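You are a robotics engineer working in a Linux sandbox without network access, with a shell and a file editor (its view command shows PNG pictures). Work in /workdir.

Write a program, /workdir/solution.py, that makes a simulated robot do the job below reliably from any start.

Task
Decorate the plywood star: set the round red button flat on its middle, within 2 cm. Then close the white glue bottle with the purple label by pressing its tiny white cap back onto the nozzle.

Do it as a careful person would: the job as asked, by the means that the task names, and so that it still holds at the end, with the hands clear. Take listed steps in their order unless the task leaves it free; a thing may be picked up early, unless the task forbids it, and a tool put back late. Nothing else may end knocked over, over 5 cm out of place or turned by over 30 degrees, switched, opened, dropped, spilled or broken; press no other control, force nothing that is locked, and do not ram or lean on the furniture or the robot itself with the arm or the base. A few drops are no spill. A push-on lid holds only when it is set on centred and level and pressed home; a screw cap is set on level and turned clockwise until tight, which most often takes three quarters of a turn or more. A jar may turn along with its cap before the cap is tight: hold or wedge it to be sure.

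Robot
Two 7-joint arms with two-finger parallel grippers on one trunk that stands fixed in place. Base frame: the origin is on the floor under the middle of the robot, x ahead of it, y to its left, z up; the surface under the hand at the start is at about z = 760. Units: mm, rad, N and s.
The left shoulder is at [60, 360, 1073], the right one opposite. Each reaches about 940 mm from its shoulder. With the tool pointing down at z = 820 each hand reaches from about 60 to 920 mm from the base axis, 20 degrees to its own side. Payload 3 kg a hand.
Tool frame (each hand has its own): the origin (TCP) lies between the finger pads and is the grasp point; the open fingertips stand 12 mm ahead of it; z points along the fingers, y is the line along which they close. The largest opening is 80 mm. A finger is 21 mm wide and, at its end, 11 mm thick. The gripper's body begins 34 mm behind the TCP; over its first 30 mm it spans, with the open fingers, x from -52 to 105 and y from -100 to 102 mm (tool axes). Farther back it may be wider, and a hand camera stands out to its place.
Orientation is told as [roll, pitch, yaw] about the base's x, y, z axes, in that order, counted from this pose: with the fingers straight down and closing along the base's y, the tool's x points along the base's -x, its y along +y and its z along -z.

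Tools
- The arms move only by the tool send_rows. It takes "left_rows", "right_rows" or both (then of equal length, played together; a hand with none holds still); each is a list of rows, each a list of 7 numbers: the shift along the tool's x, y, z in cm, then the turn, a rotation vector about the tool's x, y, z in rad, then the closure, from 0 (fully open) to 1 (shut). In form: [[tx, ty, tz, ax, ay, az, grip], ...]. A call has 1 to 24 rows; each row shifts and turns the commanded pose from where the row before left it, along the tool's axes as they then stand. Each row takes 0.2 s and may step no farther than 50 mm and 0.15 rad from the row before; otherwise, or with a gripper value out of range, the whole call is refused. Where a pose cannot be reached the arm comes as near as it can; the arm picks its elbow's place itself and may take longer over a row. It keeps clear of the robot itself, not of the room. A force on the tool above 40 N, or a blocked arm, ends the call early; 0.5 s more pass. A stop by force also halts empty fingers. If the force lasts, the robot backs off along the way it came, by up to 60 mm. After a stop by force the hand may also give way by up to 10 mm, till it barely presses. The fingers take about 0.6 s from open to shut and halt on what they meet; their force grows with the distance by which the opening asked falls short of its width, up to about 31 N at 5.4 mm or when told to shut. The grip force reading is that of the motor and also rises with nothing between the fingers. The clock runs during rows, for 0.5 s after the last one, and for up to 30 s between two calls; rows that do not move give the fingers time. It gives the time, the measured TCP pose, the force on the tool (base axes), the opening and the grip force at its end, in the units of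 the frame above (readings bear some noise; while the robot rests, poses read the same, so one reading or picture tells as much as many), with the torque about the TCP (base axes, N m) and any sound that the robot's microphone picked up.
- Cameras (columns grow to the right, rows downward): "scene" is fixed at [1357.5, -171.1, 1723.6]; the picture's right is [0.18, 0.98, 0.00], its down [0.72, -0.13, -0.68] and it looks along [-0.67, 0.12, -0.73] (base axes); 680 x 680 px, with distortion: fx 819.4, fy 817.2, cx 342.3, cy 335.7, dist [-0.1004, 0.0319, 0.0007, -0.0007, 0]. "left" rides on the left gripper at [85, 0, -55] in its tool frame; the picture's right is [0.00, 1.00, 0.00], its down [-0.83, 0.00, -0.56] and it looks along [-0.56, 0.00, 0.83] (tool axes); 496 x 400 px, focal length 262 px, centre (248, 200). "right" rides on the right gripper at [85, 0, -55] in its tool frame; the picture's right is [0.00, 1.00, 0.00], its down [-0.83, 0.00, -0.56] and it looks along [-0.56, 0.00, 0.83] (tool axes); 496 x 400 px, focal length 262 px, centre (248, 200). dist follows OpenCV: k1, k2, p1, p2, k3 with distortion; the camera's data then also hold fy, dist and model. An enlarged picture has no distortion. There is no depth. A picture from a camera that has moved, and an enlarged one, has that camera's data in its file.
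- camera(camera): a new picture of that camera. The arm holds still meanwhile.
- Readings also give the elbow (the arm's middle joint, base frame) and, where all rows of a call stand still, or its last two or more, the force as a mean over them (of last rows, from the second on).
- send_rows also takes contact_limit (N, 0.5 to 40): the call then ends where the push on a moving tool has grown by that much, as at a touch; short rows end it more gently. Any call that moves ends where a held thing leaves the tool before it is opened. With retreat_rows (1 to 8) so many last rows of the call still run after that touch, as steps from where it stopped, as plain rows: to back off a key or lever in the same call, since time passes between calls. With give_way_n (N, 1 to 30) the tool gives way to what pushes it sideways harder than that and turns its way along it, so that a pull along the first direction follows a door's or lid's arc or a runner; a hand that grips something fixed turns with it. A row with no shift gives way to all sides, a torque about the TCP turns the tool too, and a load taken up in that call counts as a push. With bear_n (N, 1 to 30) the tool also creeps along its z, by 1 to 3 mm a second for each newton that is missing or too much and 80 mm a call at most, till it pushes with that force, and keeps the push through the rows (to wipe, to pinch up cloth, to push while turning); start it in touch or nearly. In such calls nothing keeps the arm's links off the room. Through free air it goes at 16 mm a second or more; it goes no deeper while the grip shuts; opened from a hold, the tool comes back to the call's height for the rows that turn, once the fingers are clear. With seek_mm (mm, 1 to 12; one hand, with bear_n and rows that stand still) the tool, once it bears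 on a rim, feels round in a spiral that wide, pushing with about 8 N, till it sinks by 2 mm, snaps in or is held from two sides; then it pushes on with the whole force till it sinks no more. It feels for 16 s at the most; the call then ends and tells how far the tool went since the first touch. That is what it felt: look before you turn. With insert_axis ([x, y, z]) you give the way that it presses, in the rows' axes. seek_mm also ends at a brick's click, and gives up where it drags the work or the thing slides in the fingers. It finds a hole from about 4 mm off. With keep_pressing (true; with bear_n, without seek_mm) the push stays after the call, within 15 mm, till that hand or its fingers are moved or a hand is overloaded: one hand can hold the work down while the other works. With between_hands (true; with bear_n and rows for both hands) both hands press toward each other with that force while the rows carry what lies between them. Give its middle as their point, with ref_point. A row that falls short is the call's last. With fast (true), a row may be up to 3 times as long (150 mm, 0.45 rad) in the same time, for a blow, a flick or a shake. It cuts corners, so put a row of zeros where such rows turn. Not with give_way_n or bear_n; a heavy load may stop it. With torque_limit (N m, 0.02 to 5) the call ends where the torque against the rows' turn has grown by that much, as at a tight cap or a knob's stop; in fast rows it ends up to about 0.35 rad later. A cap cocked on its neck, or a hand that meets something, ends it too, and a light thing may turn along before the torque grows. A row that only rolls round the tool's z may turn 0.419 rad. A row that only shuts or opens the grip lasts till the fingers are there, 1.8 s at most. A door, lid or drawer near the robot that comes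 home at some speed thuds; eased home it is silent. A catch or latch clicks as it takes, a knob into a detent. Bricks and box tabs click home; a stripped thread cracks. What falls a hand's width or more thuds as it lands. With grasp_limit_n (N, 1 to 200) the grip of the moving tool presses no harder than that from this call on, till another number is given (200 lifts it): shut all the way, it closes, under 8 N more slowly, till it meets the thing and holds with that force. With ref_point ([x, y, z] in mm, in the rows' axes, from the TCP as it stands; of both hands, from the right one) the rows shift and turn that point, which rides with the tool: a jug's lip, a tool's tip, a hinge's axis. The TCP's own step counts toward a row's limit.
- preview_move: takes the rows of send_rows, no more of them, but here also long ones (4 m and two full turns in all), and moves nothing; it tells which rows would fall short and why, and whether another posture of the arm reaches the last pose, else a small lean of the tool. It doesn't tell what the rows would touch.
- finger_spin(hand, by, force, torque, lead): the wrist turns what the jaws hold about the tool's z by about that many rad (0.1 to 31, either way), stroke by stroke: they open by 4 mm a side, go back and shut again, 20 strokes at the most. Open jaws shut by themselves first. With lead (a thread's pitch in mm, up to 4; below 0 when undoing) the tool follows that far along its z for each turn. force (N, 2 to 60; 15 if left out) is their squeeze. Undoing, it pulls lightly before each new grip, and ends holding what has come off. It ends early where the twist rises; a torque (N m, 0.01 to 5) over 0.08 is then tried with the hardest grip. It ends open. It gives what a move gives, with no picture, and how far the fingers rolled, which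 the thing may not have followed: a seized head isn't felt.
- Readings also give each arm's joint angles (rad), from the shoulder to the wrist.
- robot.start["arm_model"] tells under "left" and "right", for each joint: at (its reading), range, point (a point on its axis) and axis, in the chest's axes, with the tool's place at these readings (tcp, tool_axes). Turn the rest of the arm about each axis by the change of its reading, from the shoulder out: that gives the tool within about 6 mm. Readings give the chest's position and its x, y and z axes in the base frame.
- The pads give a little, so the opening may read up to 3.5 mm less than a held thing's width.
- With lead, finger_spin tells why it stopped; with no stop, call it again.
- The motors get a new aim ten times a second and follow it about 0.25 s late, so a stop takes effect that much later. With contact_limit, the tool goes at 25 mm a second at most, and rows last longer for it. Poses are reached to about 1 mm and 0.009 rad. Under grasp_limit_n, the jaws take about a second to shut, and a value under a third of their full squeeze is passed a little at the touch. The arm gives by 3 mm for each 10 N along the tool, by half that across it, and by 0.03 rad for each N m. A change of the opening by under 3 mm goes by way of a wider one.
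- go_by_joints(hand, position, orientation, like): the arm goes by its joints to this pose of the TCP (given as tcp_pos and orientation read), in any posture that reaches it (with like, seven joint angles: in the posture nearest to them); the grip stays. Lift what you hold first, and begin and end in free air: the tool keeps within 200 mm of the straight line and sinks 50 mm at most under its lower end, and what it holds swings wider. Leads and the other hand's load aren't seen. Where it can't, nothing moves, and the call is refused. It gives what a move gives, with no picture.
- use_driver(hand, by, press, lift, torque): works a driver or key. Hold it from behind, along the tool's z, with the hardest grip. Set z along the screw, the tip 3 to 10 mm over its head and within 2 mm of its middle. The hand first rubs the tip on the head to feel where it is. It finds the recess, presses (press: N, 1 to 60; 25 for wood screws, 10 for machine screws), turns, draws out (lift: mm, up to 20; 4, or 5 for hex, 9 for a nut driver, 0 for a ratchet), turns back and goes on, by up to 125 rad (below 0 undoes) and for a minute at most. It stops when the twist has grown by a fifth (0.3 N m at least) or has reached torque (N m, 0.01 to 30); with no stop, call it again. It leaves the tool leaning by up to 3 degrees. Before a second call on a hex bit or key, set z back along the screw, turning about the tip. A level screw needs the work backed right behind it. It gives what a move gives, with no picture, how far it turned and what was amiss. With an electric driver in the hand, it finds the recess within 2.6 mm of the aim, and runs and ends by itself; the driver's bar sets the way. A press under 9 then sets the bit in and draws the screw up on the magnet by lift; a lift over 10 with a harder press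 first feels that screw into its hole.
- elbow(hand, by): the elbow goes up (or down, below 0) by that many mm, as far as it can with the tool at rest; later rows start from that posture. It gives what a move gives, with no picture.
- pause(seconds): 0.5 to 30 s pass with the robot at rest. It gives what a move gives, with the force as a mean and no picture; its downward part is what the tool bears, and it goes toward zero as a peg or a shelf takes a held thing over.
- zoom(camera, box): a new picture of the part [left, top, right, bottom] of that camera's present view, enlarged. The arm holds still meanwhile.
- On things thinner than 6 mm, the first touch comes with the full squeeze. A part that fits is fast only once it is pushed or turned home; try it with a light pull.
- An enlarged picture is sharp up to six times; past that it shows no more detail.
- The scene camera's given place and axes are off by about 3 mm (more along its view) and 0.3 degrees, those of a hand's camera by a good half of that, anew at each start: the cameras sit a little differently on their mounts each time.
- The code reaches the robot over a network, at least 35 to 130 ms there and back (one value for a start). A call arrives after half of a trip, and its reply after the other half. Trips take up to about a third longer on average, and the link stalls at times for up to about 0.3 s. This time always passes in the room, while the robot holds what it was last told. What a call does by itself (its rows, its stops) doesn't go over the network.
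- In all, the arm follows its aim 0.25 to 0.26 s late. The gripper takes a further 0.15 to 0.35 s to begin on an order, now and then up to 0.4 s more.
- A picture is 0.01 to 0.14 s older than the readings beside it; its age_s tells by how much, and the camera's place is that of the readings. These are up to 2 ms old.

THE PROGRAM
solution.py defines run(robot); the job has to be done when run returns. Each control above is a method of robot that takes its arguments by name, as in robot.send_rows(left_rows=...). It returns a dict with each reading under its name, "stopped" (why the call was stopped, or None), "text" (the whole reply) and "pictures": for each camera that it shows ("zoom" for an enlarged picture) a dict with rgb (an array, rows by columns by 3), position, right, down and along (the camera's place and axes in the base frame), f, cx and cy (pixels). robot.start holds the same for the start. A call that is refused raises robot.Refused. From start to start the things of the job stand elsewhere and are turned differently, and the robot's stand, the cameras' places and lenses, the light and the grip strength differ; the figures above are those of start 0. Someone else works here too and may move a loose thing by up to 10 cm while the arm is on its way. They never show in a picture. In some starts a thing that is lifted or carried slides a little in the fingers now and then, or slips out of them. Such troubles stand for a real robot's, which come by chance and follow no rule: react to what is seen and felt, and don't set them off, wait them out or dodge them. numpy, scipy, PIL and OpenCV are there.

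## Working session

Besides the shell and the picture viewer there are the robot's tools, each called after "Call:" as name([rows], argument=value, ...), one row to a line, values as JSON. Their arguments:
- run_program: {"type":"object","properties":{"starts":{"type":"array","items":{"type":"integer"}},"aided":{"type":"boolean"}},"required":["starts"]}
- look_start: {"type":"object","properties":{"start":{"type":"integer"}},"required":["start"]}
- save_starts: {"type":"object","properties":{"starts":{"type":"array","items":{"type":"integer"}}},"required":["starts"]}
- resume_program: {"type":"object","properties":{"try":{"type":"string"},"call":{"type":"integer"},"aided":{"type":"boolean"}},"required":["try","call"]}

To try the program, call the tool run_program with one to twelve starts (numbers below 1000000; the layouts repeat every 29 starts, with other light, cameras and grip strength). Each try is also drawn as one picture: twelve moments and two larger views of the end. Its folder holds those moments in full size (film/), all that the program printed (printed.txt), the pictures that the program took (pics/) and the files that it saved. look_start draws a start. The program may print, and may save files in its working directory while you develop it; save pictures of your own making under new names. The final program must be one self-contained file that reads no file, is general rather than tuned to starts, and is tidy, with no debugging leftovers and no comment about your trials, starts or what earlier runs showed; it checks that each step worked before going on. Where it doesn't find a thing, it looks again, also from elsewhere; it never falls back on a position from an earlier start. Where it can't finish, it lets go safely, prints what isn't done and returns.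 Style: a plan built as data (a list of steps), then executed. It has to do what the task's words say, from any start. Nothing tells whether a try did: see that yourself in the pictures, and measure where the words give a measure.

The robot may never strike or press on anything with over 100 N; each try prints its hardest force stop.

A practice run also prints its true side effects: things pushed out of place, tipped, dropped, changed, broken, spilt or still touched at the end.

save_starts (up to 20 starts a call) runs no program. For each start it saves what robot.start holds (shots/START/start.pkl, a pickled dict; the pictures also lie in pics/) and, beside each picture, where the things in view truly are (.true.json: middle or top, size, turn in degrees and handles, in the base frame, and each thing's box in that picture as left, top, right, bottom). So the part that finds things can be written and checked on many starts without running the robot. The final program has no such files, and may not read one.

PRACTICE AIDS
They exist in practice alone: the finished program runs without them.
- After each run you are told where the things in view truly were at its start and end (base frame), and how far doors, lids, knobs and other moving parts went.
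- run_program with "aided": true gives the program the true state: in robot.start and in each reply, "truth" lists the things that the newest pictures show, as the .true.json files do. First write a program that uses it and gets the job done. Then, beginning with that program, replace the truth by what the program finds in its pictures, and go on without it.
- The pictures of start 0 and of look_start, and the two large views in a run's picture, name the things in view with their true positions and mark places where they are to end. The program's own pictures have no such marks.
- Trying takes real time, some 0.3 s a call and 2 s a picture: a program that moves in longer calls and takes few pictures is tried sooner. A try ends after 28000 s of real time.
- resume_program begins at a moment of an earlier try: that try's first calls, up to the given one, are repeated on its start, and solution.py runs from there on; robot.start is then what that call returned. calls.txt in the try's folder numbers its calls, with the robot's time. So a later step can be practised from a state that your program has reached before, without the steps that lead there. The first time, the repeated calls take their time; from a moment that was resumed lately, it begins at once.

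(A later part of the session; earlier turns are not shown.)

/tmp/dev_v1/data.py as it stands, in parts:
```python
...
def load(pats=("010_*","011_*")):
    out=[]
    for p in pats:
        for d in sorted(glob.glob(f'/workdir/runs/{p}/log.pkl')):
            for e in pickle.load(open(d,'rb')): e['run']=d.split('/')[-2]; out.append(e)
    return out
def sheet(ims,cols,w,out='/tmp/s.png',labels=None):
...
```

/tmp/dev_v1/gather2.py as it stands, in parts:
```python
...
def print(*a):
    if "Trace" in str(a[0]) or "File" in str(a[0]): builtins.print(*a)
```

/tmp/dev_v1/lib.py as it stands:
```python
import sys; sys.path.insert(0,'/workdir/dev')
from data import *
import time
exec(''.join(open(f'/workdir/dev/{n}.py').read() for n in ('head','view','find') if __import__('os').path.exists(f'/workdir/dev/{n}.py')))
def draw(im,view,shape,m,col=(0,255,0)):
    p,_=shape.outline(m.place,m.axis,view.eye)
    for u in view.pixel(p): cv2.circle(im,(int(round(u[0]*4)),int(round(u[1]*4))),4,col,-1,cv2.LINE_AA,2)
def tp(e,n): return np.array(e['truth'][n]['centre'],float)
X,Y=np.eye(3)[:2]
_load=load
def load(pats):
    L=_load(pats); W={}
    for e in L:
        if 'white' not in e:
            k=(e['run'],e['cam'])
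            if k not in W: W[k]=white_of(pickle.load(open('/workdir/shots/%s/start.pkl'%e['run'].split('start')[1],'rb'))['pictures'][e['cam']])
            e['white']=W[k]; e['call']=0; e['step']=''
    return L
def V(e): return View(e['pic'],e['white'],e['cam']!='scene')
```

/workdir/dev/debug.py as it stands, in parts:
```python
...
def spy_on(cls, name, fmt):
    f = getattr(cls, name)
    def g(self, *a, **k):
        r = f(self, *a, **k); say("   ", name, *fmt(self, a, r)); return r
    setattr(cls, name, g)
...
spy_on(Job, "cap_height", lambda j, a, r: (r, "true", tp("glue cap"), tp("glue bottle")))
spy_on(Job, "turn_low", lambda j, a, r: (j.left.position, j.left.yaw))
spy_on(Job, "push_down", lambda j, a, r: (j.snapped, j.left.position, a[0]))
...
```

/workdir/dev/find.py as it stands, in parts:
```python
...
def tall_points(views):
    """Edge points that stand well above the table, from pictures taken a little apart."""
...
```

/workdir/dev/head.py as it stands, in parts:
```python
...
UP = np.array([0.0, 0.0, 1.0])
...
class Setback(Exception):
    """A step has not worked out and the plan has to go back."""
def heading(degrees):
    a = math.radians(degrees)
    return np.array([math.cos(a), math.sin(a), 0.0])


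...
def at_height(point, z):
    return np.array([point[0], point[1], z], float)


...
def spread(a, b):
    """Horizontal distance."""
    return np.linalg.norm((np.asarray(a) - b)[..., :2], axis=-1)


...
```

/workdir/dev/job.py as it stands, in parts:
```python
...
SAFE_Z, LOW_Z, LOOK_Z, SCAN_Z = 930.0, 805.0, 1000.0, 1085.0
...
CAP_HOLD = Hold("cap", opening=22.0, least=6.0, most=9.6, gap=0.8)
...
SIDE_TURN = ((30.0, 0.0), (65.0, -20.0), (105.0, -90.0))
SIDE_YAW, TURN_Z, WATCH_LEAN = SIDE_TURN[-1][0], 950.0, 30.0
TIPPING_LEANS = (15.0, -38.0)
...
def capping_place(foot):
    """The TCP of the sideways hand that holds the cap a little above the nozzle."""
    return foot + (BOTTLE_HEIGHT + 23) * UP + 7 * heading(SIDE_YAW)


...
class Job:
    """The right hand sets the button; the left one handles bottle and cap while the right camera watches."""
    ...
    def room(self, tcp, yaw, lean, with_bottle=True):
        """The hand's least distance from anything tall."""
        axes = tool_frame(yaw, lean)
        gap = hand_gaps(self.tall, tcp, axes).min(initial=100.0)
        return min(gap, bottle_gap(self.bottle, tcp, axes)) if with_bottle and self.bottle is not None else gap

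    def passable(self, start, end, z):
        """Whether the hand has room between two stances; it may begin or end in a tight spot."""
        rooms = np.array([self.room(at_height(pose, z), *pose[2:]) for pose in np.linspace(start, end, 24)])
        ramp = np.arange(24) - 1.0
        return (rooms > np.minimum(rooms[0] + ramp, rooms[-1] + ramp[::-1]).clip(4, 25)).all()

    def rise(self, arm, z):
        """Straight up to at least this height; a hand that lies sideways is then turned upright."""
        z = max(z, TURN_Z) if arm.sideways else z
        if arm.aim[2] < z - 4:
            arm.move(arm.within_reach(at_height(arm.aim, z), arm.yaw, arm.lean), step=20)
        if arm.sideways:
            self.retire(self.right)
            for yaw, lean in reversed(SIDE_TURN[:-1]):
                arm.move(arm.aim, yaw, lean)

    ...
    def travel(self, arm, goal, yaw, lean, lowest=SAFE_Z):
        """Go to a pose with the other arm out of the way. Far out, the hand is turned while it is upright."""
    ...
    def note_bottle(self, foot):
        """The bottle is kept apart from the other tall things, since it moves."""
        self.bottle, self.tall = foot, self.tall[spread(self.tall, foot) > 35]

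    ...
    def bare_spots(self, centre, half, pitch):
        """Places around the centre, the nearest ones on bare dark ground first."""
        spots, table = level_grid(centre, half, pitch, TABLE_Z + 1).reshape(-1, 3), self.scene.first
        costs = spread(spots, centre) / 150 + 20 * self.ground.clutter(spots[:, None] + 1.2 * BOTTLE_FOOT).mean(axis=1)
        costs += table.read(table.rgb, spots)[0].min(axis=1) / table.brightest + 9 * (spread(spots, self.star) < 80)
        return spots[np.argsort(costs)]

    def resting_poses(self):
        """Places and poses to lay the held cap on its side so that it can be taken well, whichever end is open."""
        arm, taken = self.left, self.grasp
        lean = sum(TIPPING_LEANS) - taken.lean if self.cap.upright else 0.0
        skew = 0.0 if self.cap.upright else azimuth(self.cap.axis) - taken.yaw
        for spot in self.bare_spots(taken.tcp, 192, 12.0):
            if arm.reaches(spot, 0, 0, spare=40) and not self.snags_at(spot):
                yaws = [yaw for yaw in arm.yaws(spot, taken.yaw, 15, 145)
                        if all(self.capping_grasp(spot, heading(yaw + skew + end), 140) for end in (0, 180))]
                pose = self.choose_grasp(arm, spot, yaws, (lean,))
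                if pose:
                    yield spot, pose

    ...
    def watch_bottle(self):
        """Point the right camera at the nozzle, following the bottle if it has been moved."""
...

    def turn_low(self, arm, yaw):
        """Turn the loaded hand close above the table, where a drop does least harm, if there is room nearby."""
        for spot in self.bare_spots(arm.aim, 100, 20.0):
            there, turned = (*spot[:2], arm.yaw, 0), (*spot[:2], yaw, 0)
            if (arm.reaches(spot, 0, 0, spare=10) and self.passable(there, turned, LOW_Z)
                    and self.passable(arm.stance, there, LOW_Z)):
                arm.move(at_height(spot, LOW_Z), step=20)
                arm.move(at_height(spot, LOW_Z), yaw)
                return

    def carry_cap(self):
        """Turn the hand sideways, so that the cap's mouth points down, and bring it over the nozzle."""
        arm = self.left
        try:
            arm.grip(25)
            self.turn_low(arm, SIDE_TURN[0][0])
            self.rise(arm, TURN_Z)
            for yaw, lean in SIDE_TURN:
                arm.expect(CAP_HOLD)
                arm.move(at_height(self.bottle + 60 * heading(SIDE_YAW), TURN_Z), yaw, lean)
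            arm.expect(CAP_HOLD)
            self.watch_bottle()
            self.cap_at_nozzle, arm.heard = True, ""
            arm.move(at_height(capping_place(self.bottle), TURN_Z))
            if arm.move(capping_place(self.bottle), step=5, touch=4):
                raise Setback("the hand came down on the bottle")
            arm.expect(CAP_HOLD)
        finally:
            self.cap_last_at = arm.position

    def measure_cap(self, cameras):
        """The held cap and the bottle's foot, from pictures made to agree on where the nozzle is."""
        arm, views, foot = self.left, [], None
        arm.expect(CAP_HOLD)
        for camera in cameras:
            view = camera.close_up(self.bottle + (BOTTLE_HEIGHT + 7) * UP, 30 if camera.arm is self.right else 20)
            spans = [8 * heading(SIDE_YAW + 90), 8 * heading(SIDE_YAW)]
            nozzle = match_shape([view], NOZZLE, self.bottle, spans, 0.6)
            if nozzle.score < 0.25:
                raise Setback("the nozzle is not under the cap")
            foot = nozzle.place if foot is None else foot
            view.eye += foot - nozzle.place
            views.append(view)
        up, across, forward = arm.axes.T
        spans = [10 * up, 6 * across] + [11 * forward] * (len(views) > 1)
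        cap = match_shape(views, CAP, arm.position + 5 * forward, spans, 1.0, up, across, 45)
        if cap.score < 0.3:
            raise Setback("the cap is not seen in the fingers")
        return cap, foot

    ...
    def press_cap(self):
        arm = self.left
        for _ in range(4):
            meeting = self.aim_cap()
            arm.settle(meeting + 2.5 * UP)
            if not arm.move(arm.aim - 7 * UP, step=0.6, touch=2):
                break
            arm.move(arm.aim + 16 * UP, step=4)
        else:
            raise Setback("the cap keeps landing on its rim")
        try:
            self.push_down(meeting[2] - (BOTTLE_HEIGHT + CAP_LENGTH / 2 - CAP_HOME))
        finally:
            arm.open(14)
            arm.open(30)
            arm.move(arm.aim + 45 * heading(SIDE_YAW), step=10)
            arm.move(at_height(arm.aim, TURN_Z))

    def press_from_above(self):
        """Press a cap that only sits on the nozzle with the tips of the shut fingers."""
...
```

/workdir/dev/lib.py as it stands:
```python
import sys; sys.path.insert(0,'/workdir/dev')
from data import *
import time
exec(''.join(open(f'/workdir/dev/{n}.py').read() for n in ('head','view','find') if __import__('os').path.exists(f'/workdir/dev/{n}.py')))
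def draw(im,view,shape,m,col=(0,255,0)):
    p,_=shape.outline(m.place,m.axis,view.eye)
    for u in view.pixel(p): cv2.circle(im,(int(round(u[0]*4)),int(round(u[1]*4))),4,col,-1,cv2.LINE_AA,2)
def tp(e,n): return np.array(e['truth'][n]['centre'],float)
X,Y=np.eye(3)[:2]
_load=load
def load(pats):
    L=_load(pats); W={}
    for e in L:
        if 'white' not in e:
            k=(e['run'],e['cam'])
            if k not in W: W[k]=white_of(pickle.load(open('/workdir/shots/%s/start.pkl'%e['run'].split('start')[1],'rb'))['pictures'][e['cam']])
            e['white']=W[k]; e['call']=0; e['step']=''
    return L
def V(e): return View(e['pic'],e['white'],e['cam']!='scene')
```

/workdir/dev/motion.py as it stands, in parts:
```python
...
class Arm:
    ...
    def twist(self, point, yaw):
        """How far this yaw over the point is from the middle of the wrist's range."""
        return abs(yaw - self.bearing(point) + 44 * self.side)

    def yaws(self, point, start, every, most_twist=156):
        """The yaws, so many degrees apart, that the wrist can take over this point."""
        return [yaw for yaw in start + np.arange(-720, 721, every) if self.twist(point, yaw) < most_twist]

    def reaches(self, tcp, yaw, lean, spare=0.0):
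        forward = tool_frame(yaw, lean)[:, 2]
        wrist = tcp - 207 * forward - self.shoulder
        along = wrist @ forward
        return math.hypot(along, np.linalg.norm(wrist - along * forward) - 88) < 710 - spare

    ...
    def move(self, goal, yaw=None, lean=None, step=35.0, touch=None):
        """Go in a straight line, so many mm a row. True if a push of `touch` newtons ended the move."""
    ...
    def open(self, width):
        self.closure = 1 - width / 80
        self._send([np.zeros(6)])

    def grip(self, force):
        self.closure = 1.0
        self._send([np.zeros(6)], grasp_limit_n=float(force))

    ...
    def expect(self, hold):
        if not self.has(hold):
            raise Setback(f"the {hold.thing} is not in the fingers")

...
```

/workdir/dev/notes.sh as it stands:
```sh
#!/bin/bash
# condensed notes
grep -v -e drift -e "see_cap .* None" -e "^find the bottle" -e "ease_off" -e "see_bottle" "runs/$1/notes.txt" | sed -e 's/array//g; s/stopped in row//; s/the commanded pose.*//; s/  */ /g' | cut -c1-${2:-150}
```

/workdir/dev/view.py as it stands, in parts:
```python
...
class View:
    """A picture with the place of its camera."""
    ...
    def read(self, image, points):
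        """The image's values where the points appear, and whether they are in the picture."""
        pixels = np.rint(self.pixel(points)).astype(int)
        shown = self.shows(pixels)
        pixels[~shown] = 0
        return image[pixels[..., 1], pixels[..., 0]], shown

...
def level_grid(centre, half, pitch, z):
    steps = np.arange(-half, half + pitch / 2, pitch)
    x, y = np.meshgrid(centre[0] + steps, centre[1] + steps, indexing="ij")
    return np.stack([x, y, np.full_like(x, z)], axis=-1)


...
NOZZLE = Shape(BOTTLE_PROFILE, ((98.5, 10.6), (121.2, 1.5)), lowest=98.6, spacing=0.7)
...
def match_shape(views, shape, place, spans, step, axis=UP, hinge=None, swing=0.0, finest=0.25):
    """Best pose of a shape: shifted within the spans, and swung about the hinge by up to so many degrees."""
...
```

```bash
cd /workdir && cat dev/data.py dev/sheet.py dev/looks.py; cat > /tmp/a.py <<'E'
import sys; sys.path.insert(0,'/workdir/dev')
from lib import *
L=load(['024_start21'])
for i,e in enumerate(L):
    if e['step'].startswith(('press','bring')): print(i,e['tag'],e['cam'],e['call'],tp(e,'glue cap'),tp(e,'glue bottle'),e['pose']['left'][0],e['pose']['left'][2])
E
python3 /tmp/a.py; grep -n "" runs/024_start21/calls.txt | sed -n 133,160p | cut -c1-200
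```

```text
import pickle, glob, numpy as np, cv2
def load(pats=("010_*","011_*")):
    out=[]
    for p in pats:
        for d in sorted(glob.glob(f'/workdir/runs/{p}/log.pkl')):
            for e in pickle.load(open(d,'rb')): e['run']=d.split('/')[-2]; out.append(e)
    return out
def sheet(ims,cols,w,out='/tmp/s.png',labels=None):
    h=max(int(i.shape[0]*w/i.shape[1]) for i in ims); rows=(len(ims)+cols-1)//cols
    W=np.zeros((rows*h,cols*w,3),np.uint8)
    for k,i in enumerate(ims):
        if i.ndim==2: i=np.dstack([i]*3)
        i=cv2.resize(np.ascontiguousarray(i),(w,int(i.shape[0]*w/i.shape[1])),interpolation=cv2.INTER_AREA)
        if labels: cv2.putText(i,str(labels[k]),(2,12),0,0.42,(0,255,255),1)
        W[k//cols*h:k//cols*h+i.shape[0],k%cols*w:k%cols*w+w]=i
    cv2.imwrite(out,W[...,::-1])
import sys, glob, os
from PIL import Image, ImageDraw
def sheet(files, out, cols=3, w=496, h=400):
    n=len(files); rows=(n+cols-1)//cols
    W=Image.new('RGB',(cols*w,rows*h))
    for i,f in enumerate(files):
        im=Image.open(f).convert('RGB'); im.thumbnail((w,h)); ImageDraw.Draw(im).text((2,2),'/'.join(f.split('/')[-3::2]),fill=(255,0,0)); W.paste(im,(w*(i%cols),h*(i//cols)))
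    W.save(out)
if __name__=='__main__':
    sheet(sys.argv[2:], '/tmp/s.png', int(sys.argv[1]))
exec(open('/workdir/dev/lib.py').read())
def crop(e,c,half=16,n=96):
    v=V(e); u=v.pixel(c); r=half*v.pixels_per_mm(c)
    M=np.float32([[2*r/n,0,u[0]-r],[0,2*r/n,u[1]-r]])
    return np.uint8(cv2.warpAffine(v.rgb,M,(n,n),flags=cv2.INTER_CUBIC|cv2.WARP_INVERSE_MAP).clip(0,255))
def looks(pats,tags=('see_cap','hover_over_cap')):
    out=[]
    for p in pats:
        for d in sorted(glob.glob(f'/workdir/runs/{p}/log.pkl')):
            run=d.split('/')[-2]
            for e in load((run,)):
                if e['tag'] in tags and 'glue cap' in e['truth']:
                    v=V(e); e['mid']=v.on_level(v.size/2,766); e['c']=tp(e,'glue cap'); e['t']=e['truth']['glue cap']; e['off']=spread(e['mid'],e['c'])
                    e['truth']={k:e['truth'][k] for k in ('glue cap','glue bottle') if k in e['truth']}
                    out.append(e)
    return out
if __name__=='__main__' and sys.argv[1:]:
    L=looks(sys.argv[2:]); pickle.dump(L,open(sys.argv[1],'wb')); print(len(L),sum(e['off']<24 for e in L))
26 watch_bottle right 142 [617. 173. 944.] [630. 123. 823.] [615.5 178.7 949.6] 8.4
27 measure_cap right 145 [630. 129. 901.] [630. 123. 823.] [628.9 134.6 906.7] 8.4
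28 measure_cap left 149 [629. 129. 901.] [630. 123. 823.] [627.7 134.3 907. ] 8.4
133:133 211.1 s send_rows
134:134 212.4 s send_rows
135:135 215.3 s send_rows
136:136 220.9 s send_rows
137:137 222.3 s send_rows
138:138 224.1 s send_rows
139:139 227.1 s send_rows
140:140 228.5 s send_rows
141:141 233.1 s send_rows
142:142 233.2 s camera
143:143 235.2 s send_rows
144:144 237.6 s send_rows
145:145 237.7 s zoom
146:146 238.8 s send_rows
147:147 239.6 s send_rows
148:148 240.5 s send_rows
149:149 240.6 s zoom
150:150 241.6 s send_rows
151:151 243.2 s send_rows
152:152 248.5 s send_rows
153:153 250.5 s send_rows
154:154 253.5 s send_rows
155:155 255.3 s send_rows
156:156 260.7 s send_rows
157:157 262.9 s send_rows
158:158 263.7 s send_rows
159:159 264.5 s send_rows
160:160 265.9 s send_rows
```

```bash
cd /workdir && cat > /tmp/a.py <<'E'
import sys; sys.path.insert(0,'/workdir/dev')
from lib import *
exec(open('/workdir/dev/motion.py').read().split('class Camera')[0])
L=load(['024_start21'])
ims=[]
for i in (26,27,28):
    e=L[i]; v=V(e); im=np.uint8(v.rgb.clip(0,255)).copy()
    foot=np.array([631.5,122.5,762.])
    if i>26:
        m=match_shape([v],NOZZLE,foot,[8*heading(195),8*heading(105)],0.6); print(m); draw(im,v,NOZZLE,m)
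    ims.append(im)
sheet(ims,3,560)
E
python3 /tmp/a.py
```

```text
Match(place=array([631.3499181 , 124.10883274, 762.        ]), axis=array([0., 0., 1.]), score=np.float64(0.6241133207042705))
Match(place=array([629.61559142, 121.17055071, 762.        ]), axis=array([0., 0., 1.]), score=np.float64(0.24562322247705565))
```

View /tmp/s.png

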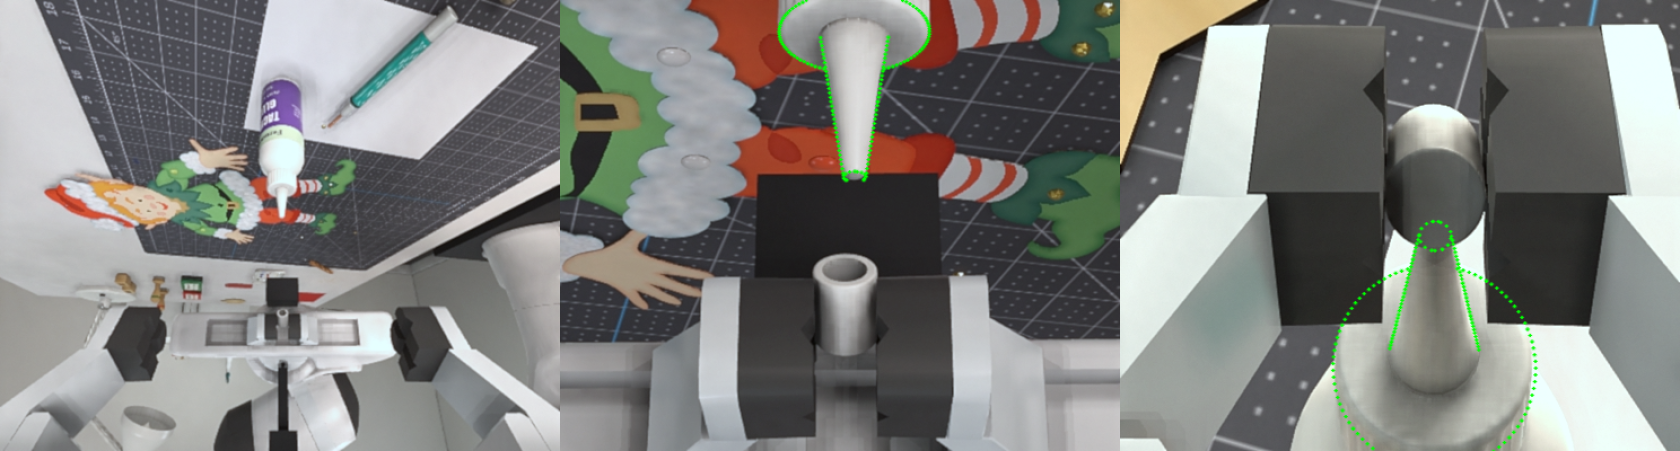

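```bash
cd /workdir && for d in runs/0{13,14,15,16,17,18,19,20,21,24}_*; do if [ -f $d/notes.txt ]; then n=$(grep -c -e "left the tool" -e "askew" -e "not in the fingers" $d/notes.txt); if [ $n -gt 0 ]; then echo "== $d"; grep -e "^bring" -e "^lay" -e "^press" -e "^set the" -e "stop.*left the tool" -e "SETBACK.*askew" -e "not in the fingers" -e measure_cap $d/notes.txt | sed -e 's/stopped in row//; s/: the held thing left the tool; the comm[a-z ]*//; s/  */ /g' | cut -c1-130 | awk '/measure_cap/{c++; if(c>2) next} !/measure_cap/{c=0} {print}'; fi; fi; done | head -170
```

```text
== runs/013_start14
bring the cap over the nozzle [call 42, t=69.5]
bring the cap over the nozzle [call 85, t=151.7]
bring the cap over the nozzle [call 117, t=219.1]
 SETBACK 14 (left hand)
bring the cap over the nozzle [call 148, t=286.4]
bring the cap over the nozzle [call 178, t=346.2]
lay down a badly held cap [call 183, t=354.9]
bring the cap over the nozzle [call 230, t=450.9]
 SETBACK 8 (left hand)
bring the cap over the nozzle [call 259, t=511.2]
bring the cap over the nozzle [call 290, t=570.1]
== runs/015_start16
set the button on the star [call 36, t=51.8]
 stop 1 (right hand)[753.2 -85.9 828.8] [754.6 -84.8 829.4] [0.6, -0.2, -0.2] 0.60
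 SETBACK 1 (right hand)
set the button on the star [call 65, t=89.4]
bring the cap over the nozzle [call 125, t=187.7]
 stop 4 (left hand)[672.5 51. 950. ] [672.6 50.9 949.5] [-0.3, 0.0, 0.5] 0.10
 SETBACK 4 (left hand)
bring the cap over the nozzle [call 190, t=298.9]
press the cap on [call 201, t=322.8]
 measure_cap rel [ -1.7 3.1 143.6] true [ -1. -1. 146.] tilt -7.59 score 0.54 intool [-1.4 0.5 5. ]
 measure_cap rel [ 0.1 -1.1 144.8] true [ 0. -1. 146.] tilt -3.95 score 0.60 intool [-0. 0.5 8.9]
== runs/019_start16
set the button on the star [call 58, t=83.0]
 stop 8 (right hand)[754.1 -85.2 828. ] [ 730.5 -130.3 826.3] [-0.1, 1.8, 0.1] 0.00
 SETBACK 8 (right hand)
set the button on the star [call 85, t=120.8]
bring the cap over the nozzle [call 138, t=203.8]
 stop 8 (left hand)[742.7 85.5 950. ] [740.8 83.9 948.3] [-0.6, 0.0, -0.8] 0.00
 SETBACK 8 (left hand)
bring the cap over the nozzle [call 193, t=294.1]
 stop 3 (left hand)[745.4 66.9 950. ] [746.8 68.4 949.6] [0.0, 0.7, -0.4] 0.00
 SETBACK 3 (left hand)
== runs/019_start21
set the button on the star [call 35, t=54.0]
 stop 6 (right hand)[745.7 18.2 802. ] [745. 19.2 801.6] [-0.2, 0.3, 0.3] 0.00
 SETBACK 6 (right hand)
set the button on the star [call 64, t=103.9]
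bring the cap over the nozzle [call 121, t=198.0]
 stop 8 (left hand)[742. 135.2 950. ] [742. 134.7 935.4] [0.1, -0.4, 1.0] 0.00
 SETBACK 8 (left hand)
lay down a badly held cap [call 166, t=271.5]
 stop 6 (left hand)[785.7 149.2 905. ] [785.1 150.3 905.6] [0.6, 0.4, -0.3] 0.00
 SETBACK 6 (left hand)
== runs/019_start23
set the button on the star [call 39, t=52.9]
bring the cap over the nozzle [call 92, t=138.7]
 stop 8 (left hand)[742.6 133.1 950. ] [741.8 132.9 913.6] [0.0, -0.7, 0.7] 0.30
 SETBACK 8 (left hand)
bring the cap over the nozzle [call 124, t=188.1]
press the cap on [call 135, t=211.6]
 measure_cap rel [ -2.5 3.2 155. ] true [ -1. 0. 144.] tilt 18.58 score 0.51 intool [10.3 0.6 5. ]
 measure_cap rel [ 0.7 0.1 143. ] true [ 0. 1. 144.] tilt -0.17 score 0.58 intool [-1.8 0.4 9.8]
== runs/019_start4
set the button on the star [call 35, t=49.2]
 stop 1 (right hand)[680.1 -33.9 770. ] [680.1 -32.9 783.4] [-0.1, -0.8, 0.0] 1.40
 SETBACK 1 (right hand)
set the button on the star [call 66, t=91.6]
 stop 2 (right hand)[686. -31.5 828. ] [684.3 -29.3 826.7] [0.0, -0.2, -1.0] 0.00
 SETBACK 2 (right hand)
set the button on the star [call 91, t=127.7]
bring the cap over the nozzle [call 148, t=210.3]
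 stop 17 (left hand)[616. 185.9 950. ] [673.5 163.1 949.4] [0.5, -0.3, 0.9] 0.00
 SETBACK 17 (left hand)
== runs/021_start24
 SETBACK the cap is not in the fingers
lay down a badly held cap [call 81, t=125.6]
lay down a badly held cap [call 137, t=224.9]
 stop 11 (left hand)[723.9 121.1 905. ] [719. 116.4 906.9] [-0.4, 0.3, -0.3] 1.00
 SETBACK 11 (left hand)
== runs/024_start21
set the button on the star [call 39, t=56.5]
 stop 16 (right hand)[747.4 16.9 828. ] [746.6 16.7 834.8] [-0.1, -0.5, -0.9] 0.00
 SETBACK 16 (right hand)
set the button on the star [call 66, t=101.3]
bring the cap over the nozzle [call 133, t=211.1]
press the cap on [call 144, t=237.6]
 measure_cap rel [ -0.2 6.2 152.5] true [ 0. 6. 139.] tilt 14.99 score 0.58 intool [ 7.8 -1.1 5. ]
lay down a badly held cap [call 151, t=243.2]
 stop 4 (left hand)[765. 170.4 930. ] [765.3 170.6 930.5] [-0.6, 0.4, -0.6] 0.00
 SETBACK 4 (left hand)
== runs/024_start24
set the button on the star [call 34, t=50.2]
 stop 6 (right hand)[706.9 -40.1 802. ] [706.5 -39.9 804.3] [0.3, -0.2, -0.3] 0.00
 SETBACK 6 (right hand)
set the button on the star [call 65, t=97.7]
bring the cap over the nozzle [call 127, t=200.1]
press the cap on [call 140, t=230.9]
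 measure_cap rel [ -0.1 2.2 153.9] true [ 1. -2. 146.] tilt 44.93 score 0.50 intool [ 9. -0.6 5. ]
 measure_cap rel [ 1.1 -2. 145.4] true [ 1. -1. 146.] tilt -0.05 score 0.57 intool [ 0.1 -0.5 5. ]
```

```bash
cd /workdir && for d in runs/0{13,14,15,16,17,18,19,20,21,22,23,24}_*; do if [ -f $d/notes.txt ]; then python3 - $d <<'E'
import sys,re
d=sys.argv[1]; L=open(d+'/notes.txt').read().split('\n')
for i,l in enumerate(L):
    if ('stop' in l and 'left the tool' in l and 'left hand' in l and 'SETBACK' not in l) or 'DROP' in l or 'drop' in l:
        nxt=next((m for m in L[i+1:] if 'see_cap' in m),'')
        print(d[5:], re.findall(r'\[[^\]]*\]',l)[:2], '->', nxt[nxt.find('true'):])
E
fi; done; cat dev/drop.py; for d in 019_start16 019_start4 019_start21 020_start21 021_start24; do echo $d; tail -4 runs/$d/printed.txt | cut -c1-150; done
```

```text
013_start11 [] -> 
013_start11 [] -> 
013_start11 [] -> 
013_start11 [] -> 
013_start11 [] -> 
013_start11 [] -> 
013_start11 [] -> 
013_start12 [] -> 
013_start12 [] -> 
013_start12 [] -> 
013_start12 [] -> 
013_start12 [] -> 
013_start12 [] -> 
013_start13 [] -> 
013_start13 [] -> 
013_start13 [] -> 
013_start13 [] -> 
013_start13 [] -> 
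013_start13 [] -> 
013_start13 [] -> 
013_start14 [] -> 
013_start14 [] -> 
013_start14 [] -> 
013_start14 [] -> 
015_start16 ['[672.5  51.  950. ]', '[672.6  50.9 949.5]'] -> true [666.  48. 767.]
019_start16 ['[742.7  85.5 950. ]', '[740.8  83.9 948.3]'] -> true [659.  59. 767.]
019_start16 ['[745.4  66.9 950. ]', '[746.8  68.4 949.6]'] -> true [957. 219. 765.]
019_start21 ['[742.  135.2 950. ]', '[742.  134.7 935.4]'] -> true [786. 148. 767.]
019_start21 ['[785.7 149.2 905. ]', '[785.1 150.3 905.6]'] -> true [863. 160. 765.]
019_start23 ['[742.6 133.1 950. ]', '[741.8 132.9 913.6]'] -> true [742. 131. 767.]
019_start4 ['[616.  185.9 950. ]', '[673.5 163.1 949.4]'] -> true [844. 135. 765.]
021_start24 ['[723.9 121.1 905. ]', '[719.  116.4 906.9]'] -> true [709. 100. 767.]
021_start26 ['[751.7 154.9 830. ]'] -> true [823. 169. 765.]
021_start26 [] -> true [823. 169. 765.]
021_start26 ['[683.2 181.1 805. ]'] -> true [823. 169. 765.]
021_start26 [] -> true [823. 169. 765.]
021_start26 ['[565.3 -42.4 870. ]'] -> true [564. -42. 767.]
021_start26 [] -> true [564. -42. 767.]
021_start28 ['[717.3  -8.9 870. ]'] -> true [710. -17. 770.]
021_start28 [] -> true [710. -17. 770.]
021_start28 ['[ 594.3 -114.6  805. ]'] -> true [ 594. -115.  767.]
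021_start28 [] -> true [ 594. -115.  767.]
021_start28 ['[ 464.  -106.5  870. ]'] -> true [ 479. -100.  767.]
021_start28 [] -> true [ 479. -100.  767.]
024_start21 ['[765.  170.4 930. ]', '[765.3 170.6 930.5]'] -> true [932. 174. 765.]

# ======== test the recovery: let the cap fall at random places
def dropping(job, act):
    rng = STATE.setdefault("rng", np.random.default_rng(int(abs(job.left.robot.start["left_tcp_pos"][0] * 10)) + SALT))
    STATE["drops"] = STATE.get("drops", 0) + 1
    if STATE["drops"] > DROPS: return act(job)
    arm = job.left
    while True:
        spot = at_height(job.bottle + [rng.uniform(-90, 130), rng.uniform(-150, 150), 0], rng.choice([805, 805, 830, 870]))
        yaw = rng.choice(arm.yaws(spot, 0, 5))
        if job.room(spot, yaw, 0) > 10 and arm.reaches(spot, yaw, 0, 5): break
    try:
        job.travel(arm, spot, yaw, 0, lowest=LOW_Z)
        arm.open(30)
    finally: job.cap_last_at = arm.position
    say("   DROPPED at", spot, yaw)
    raise Setback("dropped on purpose")
HOOKS["bring the cap over the nozzle"] = dropping
DROPS, SALT = 3, 0
PLAN = [s for s in PLAN if "button" not in s.name and "star" not in s.name and "look the" not in s.name]
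_init = Job.__init__
def init(self, robot):
    _init(self, robot)
    self.star = tp([k for k in TRUTH if "star" in k][0])
Job.__init__ = init
019_start16
Could not find the cap: the arm fell short.
Giving up on the step: find the cap.
The button lies on the star.
Not done: the glue bottle is not closed.
019_start4
Could not find the cap: the arm fell short.
Giving up on the step: find the cap.
The button lies on the star.
Not done: the glue bottle is not closed.
019_start21
Could not find the cap: the arm fell short.
Giving up on the step: find the cap.
The button lies on the star.
Not done: the glue bottle is not closed.
020_start21
Could not find the cap: the cap is nowhere to be seen.
Giving up on the step: find the cap.
Not done: the button is not set on the star.
Not done: the glue bottle is not closed.
021_start24
Could not find the cap: the cap is nowhere to be seen.
Giving up on the step: find the cap.
Not done: the button is not set on the star.
Not done: the glue bottle is not closed.
```

View /workdir/runs/024_start21/film.png

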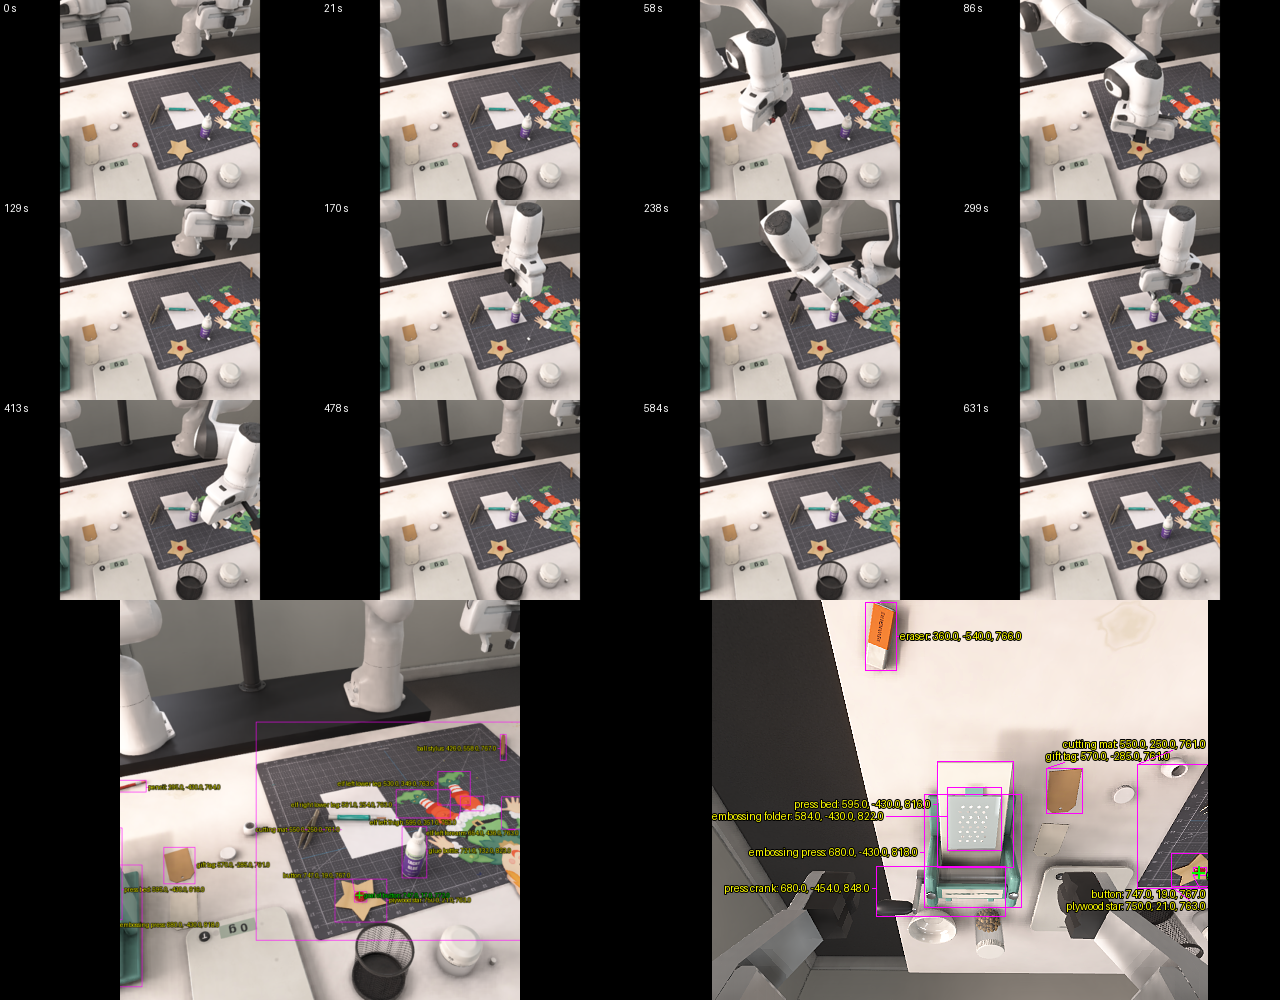

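```bash
cd /workdir && grep turn_low runs/024_*/notes.txt; dev/notes.sh 024_start4 140 | head -40; sed -n 1,3p runs/024_start21/calls.txt; cat runs/024_start21/solution.py | diff - solution.py | head
```

```text
runs/024_start16/notes.txt:    turn_low [740.8 144.6 804.3] 30.00
runs/024_start21/notes.txt:    turn_low [742.5 135.2 803.8] -161.25
runs/024_start24/notes.txt:    turn_low [761.1 216.5 804.6] 30.00
runs/024_start4/notes.txt:    turn_low [742.4 137.2 804.9] -161.25
find the star [call 0, t=0.0]
find the button [call 10, t=12.9]
pick up the button [call 21, t=26.1]
 see_button [ 650.1 -143.7 763. ] true [ 653. -143. 762.] 19.75 0.00
 see_button [ 646.7 -147.8 763. ] true [ 643. -151. 762.] 50.00 0.00
 feel_down -0.90 50.00 0.00 [0.1, -0.2, -0.1]
 grip 0.10
 SETBACK the fingers missed the button
find the button [call 37, t=52.1]
pick up the button [call 40, t=56.7]
 see_button [ 608.3 -176.4 763. ] true [ 612. -176. 762.] 18.51 0.00
 see_button [ 608.5 -177.6 763. ] true [ 612. -176. 762.] 40.00 0.00
 feel_down -0.90 40.00 0.00 [-0.3, 0.3, 0.3]
 grip 20.70
set the button on the star [call 54, t=78.6]
 feel_down 0.10 40.00 0.00 [-0.3, -0.5, 0.3]
find the cap [call 69, t=101.2]
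 see_cap [742.6 136. 767. ] (([741.8, 135.8, 766.2]), ([0.9, 0.3, 0. ]), 0.89) true [742. 136. 766.]
make room beside the cap [call 81, t=120.5]
 choose_cap_grasp [741.8 135.8 773. ] -161.25 0 True
 grip 20.40
 feel_down -0.40 -90.00 0.00 [-0.1, -0.1, 0.6]
 carry_bottle [638.8 129.2 762. ] [638.7 131.1 762. ]
pick up the cap [call 94, t=143.6]
 hover_over_cap False [742.8 136. 766.2] 0.90 true [742. 136. 766.]
 feel_down 1.10 -161.25 0.00 [-0.6, 0.2, 0.3]
 grip 8.30
bring the cap over the nozzle [call 110, t=167.9]
 grip 8.20
 turn_low [742.4 137.2 804.9] -161.25
press the cap on [call 121, t=191.9]
 measure_cap rel [ -4.3 3.3 141.7] true [ -5. 3. 143.] tilt -0.08 score 0.66 intool [-1.6 1.8 5. ]
 measure_cap rel [ -0.7 3.1 143. ] true [ -1. 3. 144.] tilt 3.67 score 0.67 intool [-1.4 0.3 6. ]
 measure_cap rel [ 0. 0. 142.8] true [ -1. 0. 144.] tilt 3.67 score 0.68 intool [-1. 0.3 5.9]
 stop 19 (left hand): the force on the tool changed by as muc [639. 135.8 874.5] [638.8 136.1 881.4] [-1.3, -0.5, 1.9] 8.30
heard snap
 push_down True [638. 136.1 878.2] 881.00
make sure that the cap is home [call 147, t=224.5]
 cap_height -0.75 true [637. 132. 880.] [637. 132. 823.]
put the bottle back [call 151, t=226.0]
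1 5.2 s send_rows
2 7.4 s send_rows
3 7.5 s camera
```

```bash
cd /workdir && cat dev/stress.py dev/prev.py dev/resume.py dev/build.sh; python3 - <<'E'
import json,glob
t=json.load(open(glob.glob('/workdir/shots/21/**/*scene*.true.json',recursive=True)[0]))
t=t if isinstance(t,list) else t.get('things',t)
for x in t: print(x['name'],x.get('centre'),x.get('size'),x.get('turn'))
E
```

```text
import random
def run(robot):
    job = Job(robot); out = []
    job.bottle = np.array([620.0, 71, 762])
    def attempt(name, f):
        try: f()
        except Setback as e:
            for a in (job.left, job.right):
                out.append(f"{name}: {e} | {a.name} pos {a.position.round()} yaw {a.yaw:.0f} lean {a.lean:.0f} q {np.round(a.reply[a.name + '_joint angles'], 2)}")
            out.append("    " + (job.left if "left" in str(e) else job.right).reply["text"][:300].replace("\n", " "))
    random.seed(1)
    for foot in ([620.0, 71, 762], [690, 120, 762], [600, 10, 762], [600, 170, 762], [660, 30, 762], [720, 180, 762]):
        job.bottle = np.array(foot, float)
        if not job.suits_capping(job.bottle): out.append(f"unsuited {foot}"); continue
        attempt("retire", lambda: (job.retire(job.left), job.retire(job.right)))
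        for yaw, lean in SIDE_TURN: attempt("side", lambda: job.left.move(at_height(job.bottle + 60 * heading(SIDE_YAW), TURN_Z + 40), yaw, lean))
        attempt("watch", lambda: job.right.move(watching_place(job.bottle) + 40 * UP, SIDE_YAW, WATCH_LEAN))
        attempt("cap", lambda: job.left.move(capping_place(job.bottle) + 52 * heading(SIDE_YAW) + 15 * UP))
        attempt(f"retire right {foot}", lambda: job.retire(job.right))
        attempt(f"retire left {foot}", lambda: job.retire(job.left))
    for k in range(70):
        p = np.array([random.uniform(400, 900), random.uniform(-120, 450), 761.0])
        yaw = random.choice(job.left.yaws(p, 0, 10))
        before = f"from {job.left.aim.round()} {job.left.yaw:.0f}"
        attempt(f"look {before} to {p.round()} {yaw}", lambda: job.look_down(job.left, p, random.choice([950, 1000]), yaw))
    open("notes.txt", "w").write("\n".join(out) + "\n")

# ======== reach experiments
def exp(job):
    arm = job.left; robot = arm.robot.r
    def rows_to(goal, yaw, lean, n=8):
        rows, aim, axes, begin = [], arm.aim, arm.aim_axes, np.array([arm.yaw, arm.lean])
        for share in np.arange(1, n + 1) / n:
            p = arm.aim + share * (goal - arm.aim); A = tool_frame(*(begin + share * (np.array([yaw, lean]) - begin)))
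            rows.append([*((p - aim) @ axes / 10), *Rotation.from_matrix(axes.T @ A).as_rotvec(), 0.0]); aim, axes = p, A
        return [[float(v) for v in r] for r in rows]
    def go(g, y, l):
        g = np.array(g, float)
        pv = robot.preview_move(left_rows=rows_to(g, y, l))["text"]
        try: arm.move(g, y, l); ok = "ok"
        except Setback as e: ok = "SB " + " | ".join(x for x in arm.reply["text"].split("\n") if "short" in x)[:200]
        say(g, y, l, "model", arm.reaches(g, y, l), ok, round(arm.yaw), round(arm.bearing(arm.aim)), str(arm.reply["left_joint angles"]), "PV", pv[:130])
        return ok == "ok"
    for g, y, l in (((824, 168, 930), -14, 0), ((823.7, 168.7, 930), -213.75, -38), ((824, 168, 930), -14, 0), ((824.6, 168.4, 930), 86, -38), ((824, 168, 930), -14, 0)):
        go(g, y, l)
    rng = np.random.default_rng(0)
    for i in range(50):
        p = np.array([rng.uniform(480, 820), rng.uniform(-130, 330), 930.0])
        wanted = arm.yaw if i % 6 else rng.uniform(0, 360)
        yaw = max(arm.yaws(p, 0, 10), key=lambda option: heading(option) @ heading(wanted))
        go(arm.within_reach(p, yaw, 0, 5), yaw, 0)
PLAN = [wrap(Step("exp", exp, tries=1))]
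GIVING_UP = []

# ======== resume from a moment without pictures
_run2 = run
def run(robot):
    class R:
        Refused = robot.Refused
        start = dict(robot.start)
        def __getattr__(self, n): return getattr(robot, n)
    r = R(); r.start["pictures"] = {}
    for c in ("left", "right", "scene"):
        rep = robot.camera(camera=c); r.start["pictures"][c] = rep["pictures"][c]
        for t in rep.get("truth", []): TRUTH[t["name"]] = t
    _run2(r)
PLAN = [s for s in PLAN if "button" not in s.name and "star" not in s.name and "look the" not in s.name]
_init = Job.__init__
def init(self, robot):
    _init(self, robot)
    self.star = tp([k for k in TRUTH if "star" in k][0]); self.cap_last_at = tp("glue cap") if "glue cap" in TRUTH else self.left.position
Job.__init__ = init
#!/bin/bash
# usage: build.sh [extra dev files...]
cd /workdir/dev; cat head.py view.py find.py motion.py job.py "$@" > ../solution.py; python3 -m pyflakes ../solution.py 2>/dev/null; python3 -c "exec(open('../solution.py').read())"; wc -l ../solution.py
button [679.0, -130.0, 762.0] [22.0, 21.0, 4.0] None
plywood star [749.0, 20.0, 763.0] [92.0, 87.0, 3.0] None
glue bottle [719.0, 129.0, 823.0] [34.0, 34.0, 122.0] None
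elf right lower leg [561.0, 254.0, 763.0] None None
cutting mat [550.0, 250.0, 761.0] [660.0, 508.0, 2.0] None
elf left lower leg [530.0, 349.0, 763.0] None None
elf right thigh [616.0, 279.0, 763.0] None None
elf left thigh [595.0, 351.0, 763.0] None None
white card [559.0, 106.0, 762.0] None None
pick-up tool [562.0, 90.0, 768.0] [12.0, 12.0, 119.0] None
elf right forearm [698.0, 242.0, 763.0] None None
stud pot lid [572.0, -189.0, 764.0] [31.0, 31.0, 8.0] None
stud pot [522.0, -134.0, 769.0] [30.0, 30.0, 18.0] None
pick-up tool cap [544.0, 40.0, 768.0] [12.0, 12.0, 18.0] None
gift tag [570.0, -285.0, 761.0] [48.0, 80.0, 2.0] None
elf right upper arm [731.0, 287.0, 763.0] None None
```

```bash
cd /workdir && python3 - <<'E'
import re
p='dev/job.py'; s=open(p).read()
old=s[s.index("    def turn_low(self, arm, yaw):"):s.index("    def measure_cap(self")]
new='''    def carry_cap(self):
        """Carry it low and well inside the table, turn the hand till its mouth points down, bring it over the nozzle."""
        arm = self.left
        try:
            arm.grip(25)
            for *place, yaw, lean in self.low_route(arm, self.bottle + 155 * heading(130), SIDE_TURN[0][0]):
                arm.move(at_height(place, LOW_Z), yaw, lean, step=20)
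            beside = at_height(self.bottle + 60 * heading(SIDE_YAW), TURN_Z)
            self.travel(arm, beside, *SIDE_TURN[0], lowest=TURN_Z)
            for yaw, lean in SIDE_TURN[1:]:
                arm.expect(CAP_HOLD)
                arm.move(beside, yaw, lean)
            arm.expect(CAP_HOLD)
            self.watch_bottle()
            self.cap_at_nozzle, arm.heard = True, ""
            if arm.move(capping_place(self.bottle), step=5, touch=4):
                raise Setback("the hand met the bottle")
            arm.expect(CAP_HOLD)
        finally:
            self.cap_last_at = arm.position

'''
s=s.replace(old,new)
s=s.replace('''    def rise(self, arm, z):''','''    def low_route(self, arm, goal, yaw):
        """Two stances that lead to the goal close above the table, where a drop does least harm; or none."""
        end, bends = (*goal[:2], yaw, 0), level_grid((arm.aim + goal) / 2, 192, 32.0, LOW_Z).reshape(-1, 3)
        for bend in sorted(bends, key=lambda point: spread(point, arm.aim) + spread(point, goal)):
            for turned in np.linspace(arm.yaw, yaw, 4):
                via = *bend[:2], turned, 0
                if (arm.twist(bend, turned) < 145 and arm.reaches(bend, turned, 0, spare=10)
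                        and self.room(bend, turned, 0) > 25 and self.passable(arm.stance, via, LOW_Z)
                        and self.passable(via, end, LOW_Z)):
                    return via, end
        return ()

    def rise(self, arm, z):''')
s=s.replace("SIDE_TURN[-1][0], 950.0, 30.0","SIDE_TURN[-1][0], 910.0, 30.0")
s=s.replace('''            arm.move(at_height(arm.aim, TURN_Z))

    def press_from''','''            arm.move(arm.aim + 70 * UP)

    def press_from''')
s=s.replace("self.bare_spots(taken.tcp, 192, 12.0)","self.bare_spots(arm.aim, 192, 12.0)")
open(p,'w').write(s)
p='dev/debug.py'; s=open(p).read()
s=s.replace('''spy_on(Job, "turn_low", lambda j, a, r: (j.left.position, j.left.yaw))''','''spy_on(Job, "low_route", lambda j, a, r: (np.array(r),))''')
open(p,'w').write(s)
E
grep -n "TURN_Z\|bare_spots" dev/job.py
cat > /tmp/a.py <<'E'
import sys,pickle,time; sys.path.insert(0,'/workdir/dev')
from data import *
exec(''.join(open(f'/workdir/dev/{n}.py').read() for n in ('head','view','find','motion','job')))
for run_,st,foot,cap in (('024_start21',21,(631.5,122.5),(742.5,135.2)),('024_start4',4,(638.7,131),(742.5,137))):
    L=load([run_])
    class R: start=pickle.load(open(f'/workdir/shots/{st}/start.pkl','rb'))
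    j=Job(R)
    sc=[View(e['pic'],e['white']) for e in L if e['tag']=='scan']
    for k in range(0,9,3):
        if len(sc[k:k+3])==3: j.tall=np.vstack([j.tall,tall_points(sc[k:k+3])])
    j.note_bottle(j.bottle); j.note_bottle(np.array([*foot,762.]))
    rng=np.random.default_rng(0)
    cases=[(cap,-161.25)]
    while len(cases)<14:
        p=np.array([rng.uniform(450,800),rng.uniform(-100,330),805]); y=rng.choice(j.left.yaws(p,0,5))
        if j.room(at_height(p,773),y,0)>8: cases.append((p[:2],y))
    for c,y in cases:
        j.left.aim=np.array([*c,803.]); j.left.yaw=y
        t=time.time(); r=j.low_route(j.left,j.bottle+155*heading(130),30.); print(np.round(c),y,np.round(r).tolist(),round(time.time()-t,2))
E
python3 /tmp/a.py
```

```text
15:SIDE_YAW, TURN_Z, WATCH_LEAN = SIDE_TURN[-1][0], 910.0, 30.0
102:        z = max(z, TURN_Z) if arm.sideways else z
130:            self.rise(arm, TURN_Z)
500:    def bare_spots(self, centre, half, pitch):
512:        for spot in self.bare_spots(arm.aim, 192, 12.0):
557:            beside = at_height(self.bottle + 60 * heading(SIDE_YAW), TURN_Z)
558:            self.travel(arm, beside, *SIDE_TURN[0], lowest=TURN_Z)
[742. 135.] -161.25 [[637.0, 316.0, -34.0, 0.0], [532.0, 241.0, 30.0, 0.0]] 0.5
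[456. 250.] -205 [[494.0, 245.0, 30.0, 0.0], [532.0, 241.0, 30.0, 0.0]] 0.03
[640. 302.] 20 [[586.0, 272.0, 20.0, 0.0], [532.0, 241.0, 30.0, 0.0]] 0.01
[736. -99.] -110 [] 2.07
[462. 214.] 50 [[497.0, 227.0, 50.0, 0.0], [532.0, 241.0, 30.0, 0.0]] 0.01
[511. 271.] -205 [[522.0, 256.0, 30.0, 0.0], [532.0, 241.0, 30.0, 0.0]] 0.03
[460. -47.] -245 [[464.0, 193.0, 30.0, 0.0], [532.0, 241.0, 30.0, 0.0]] 0.63
[584. 329.] 45 [[558.0, 285.0, 45.0, 0.0], [532.0, 241.0, 30.0, 0.0]] 0.02
[762.  -2.] -5 [] 1.8
[479. 258.] -20 [[506.0, 250.0, -3.0, 0.0], [532.0, 241.0, 30.0, 0.0]] 0.02
[725.   3.] 20 [] 1.87
[470.  45.] 35 [[469.0, 207.0, 35.0, 0.0], [532.0, 241.0, 30.0, 0.0]] 0.42
[503.  94.] 50 [[453.0, 167.0, 50.0, 0.0], [532.0, 241.0, 30.0, 0.0]] 0.23
[531. -78.] 5 [[499.0, 242.0, 5.0, 0.0], [532.0, 241.0, 30.0, 0.0]] 1.17
[742. 137.] -161.25 [[705.0, 321.0, -34.0, 0.0], [539.0, 250.0, 30.0, 0.0]] 0.91
[673.  16.] -130 [] 2.5
[456. 250.] -205 [[497.0, 250.0, 30.0, 0.0], [539.0, 250.0, 30.0, 0.0]] 0.03
[640. 302.] 20 [[590.0, 276.0, 20.0, 0.0], [539.0, 250.0, 30.0, 0.0]] 0.01
[736. -99.] -110 [] 2.71
[462. 214.] 50 [[500.0, 232.0, 50.0, 0.0], [539.0, 250.0, 30.0, 0.0]] 0.01
[511. 271.] -205 [[525.0, 260.0, 30.0, 0.0], [539.0, 250.0, 30.0, 0.0]] 0.04
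[460. -47.] -245 [[467.0, 198.0, 30.0, 0.0], [539.0, 250.0, 30.0, 0.0]] 0.77
[584. 329.] 45 [[562.0, 289.0, 45.0, 0.0], [539.0, 250.0, 30.0, 0.0]] 0.02
[762.  -2.] -5 [] 2.31
[479. 258.] -20 [[509.0, 254.0, -3.0, 0.0], [539.0, 250.0, 30.0, 0.0]] 0.03
[725.   3.] 20 [] 2.16
[470.  45.] 35 [[473.0, 211.0, 35.0, 0.0], [539.0, 250.0, 30.0, 0.0]] 0.67
[503.  94.] 50 [[489.0, 204.0, 37.0, 0.0], [539.0, 250.0, 30.0, 0.0]] 0.28
```

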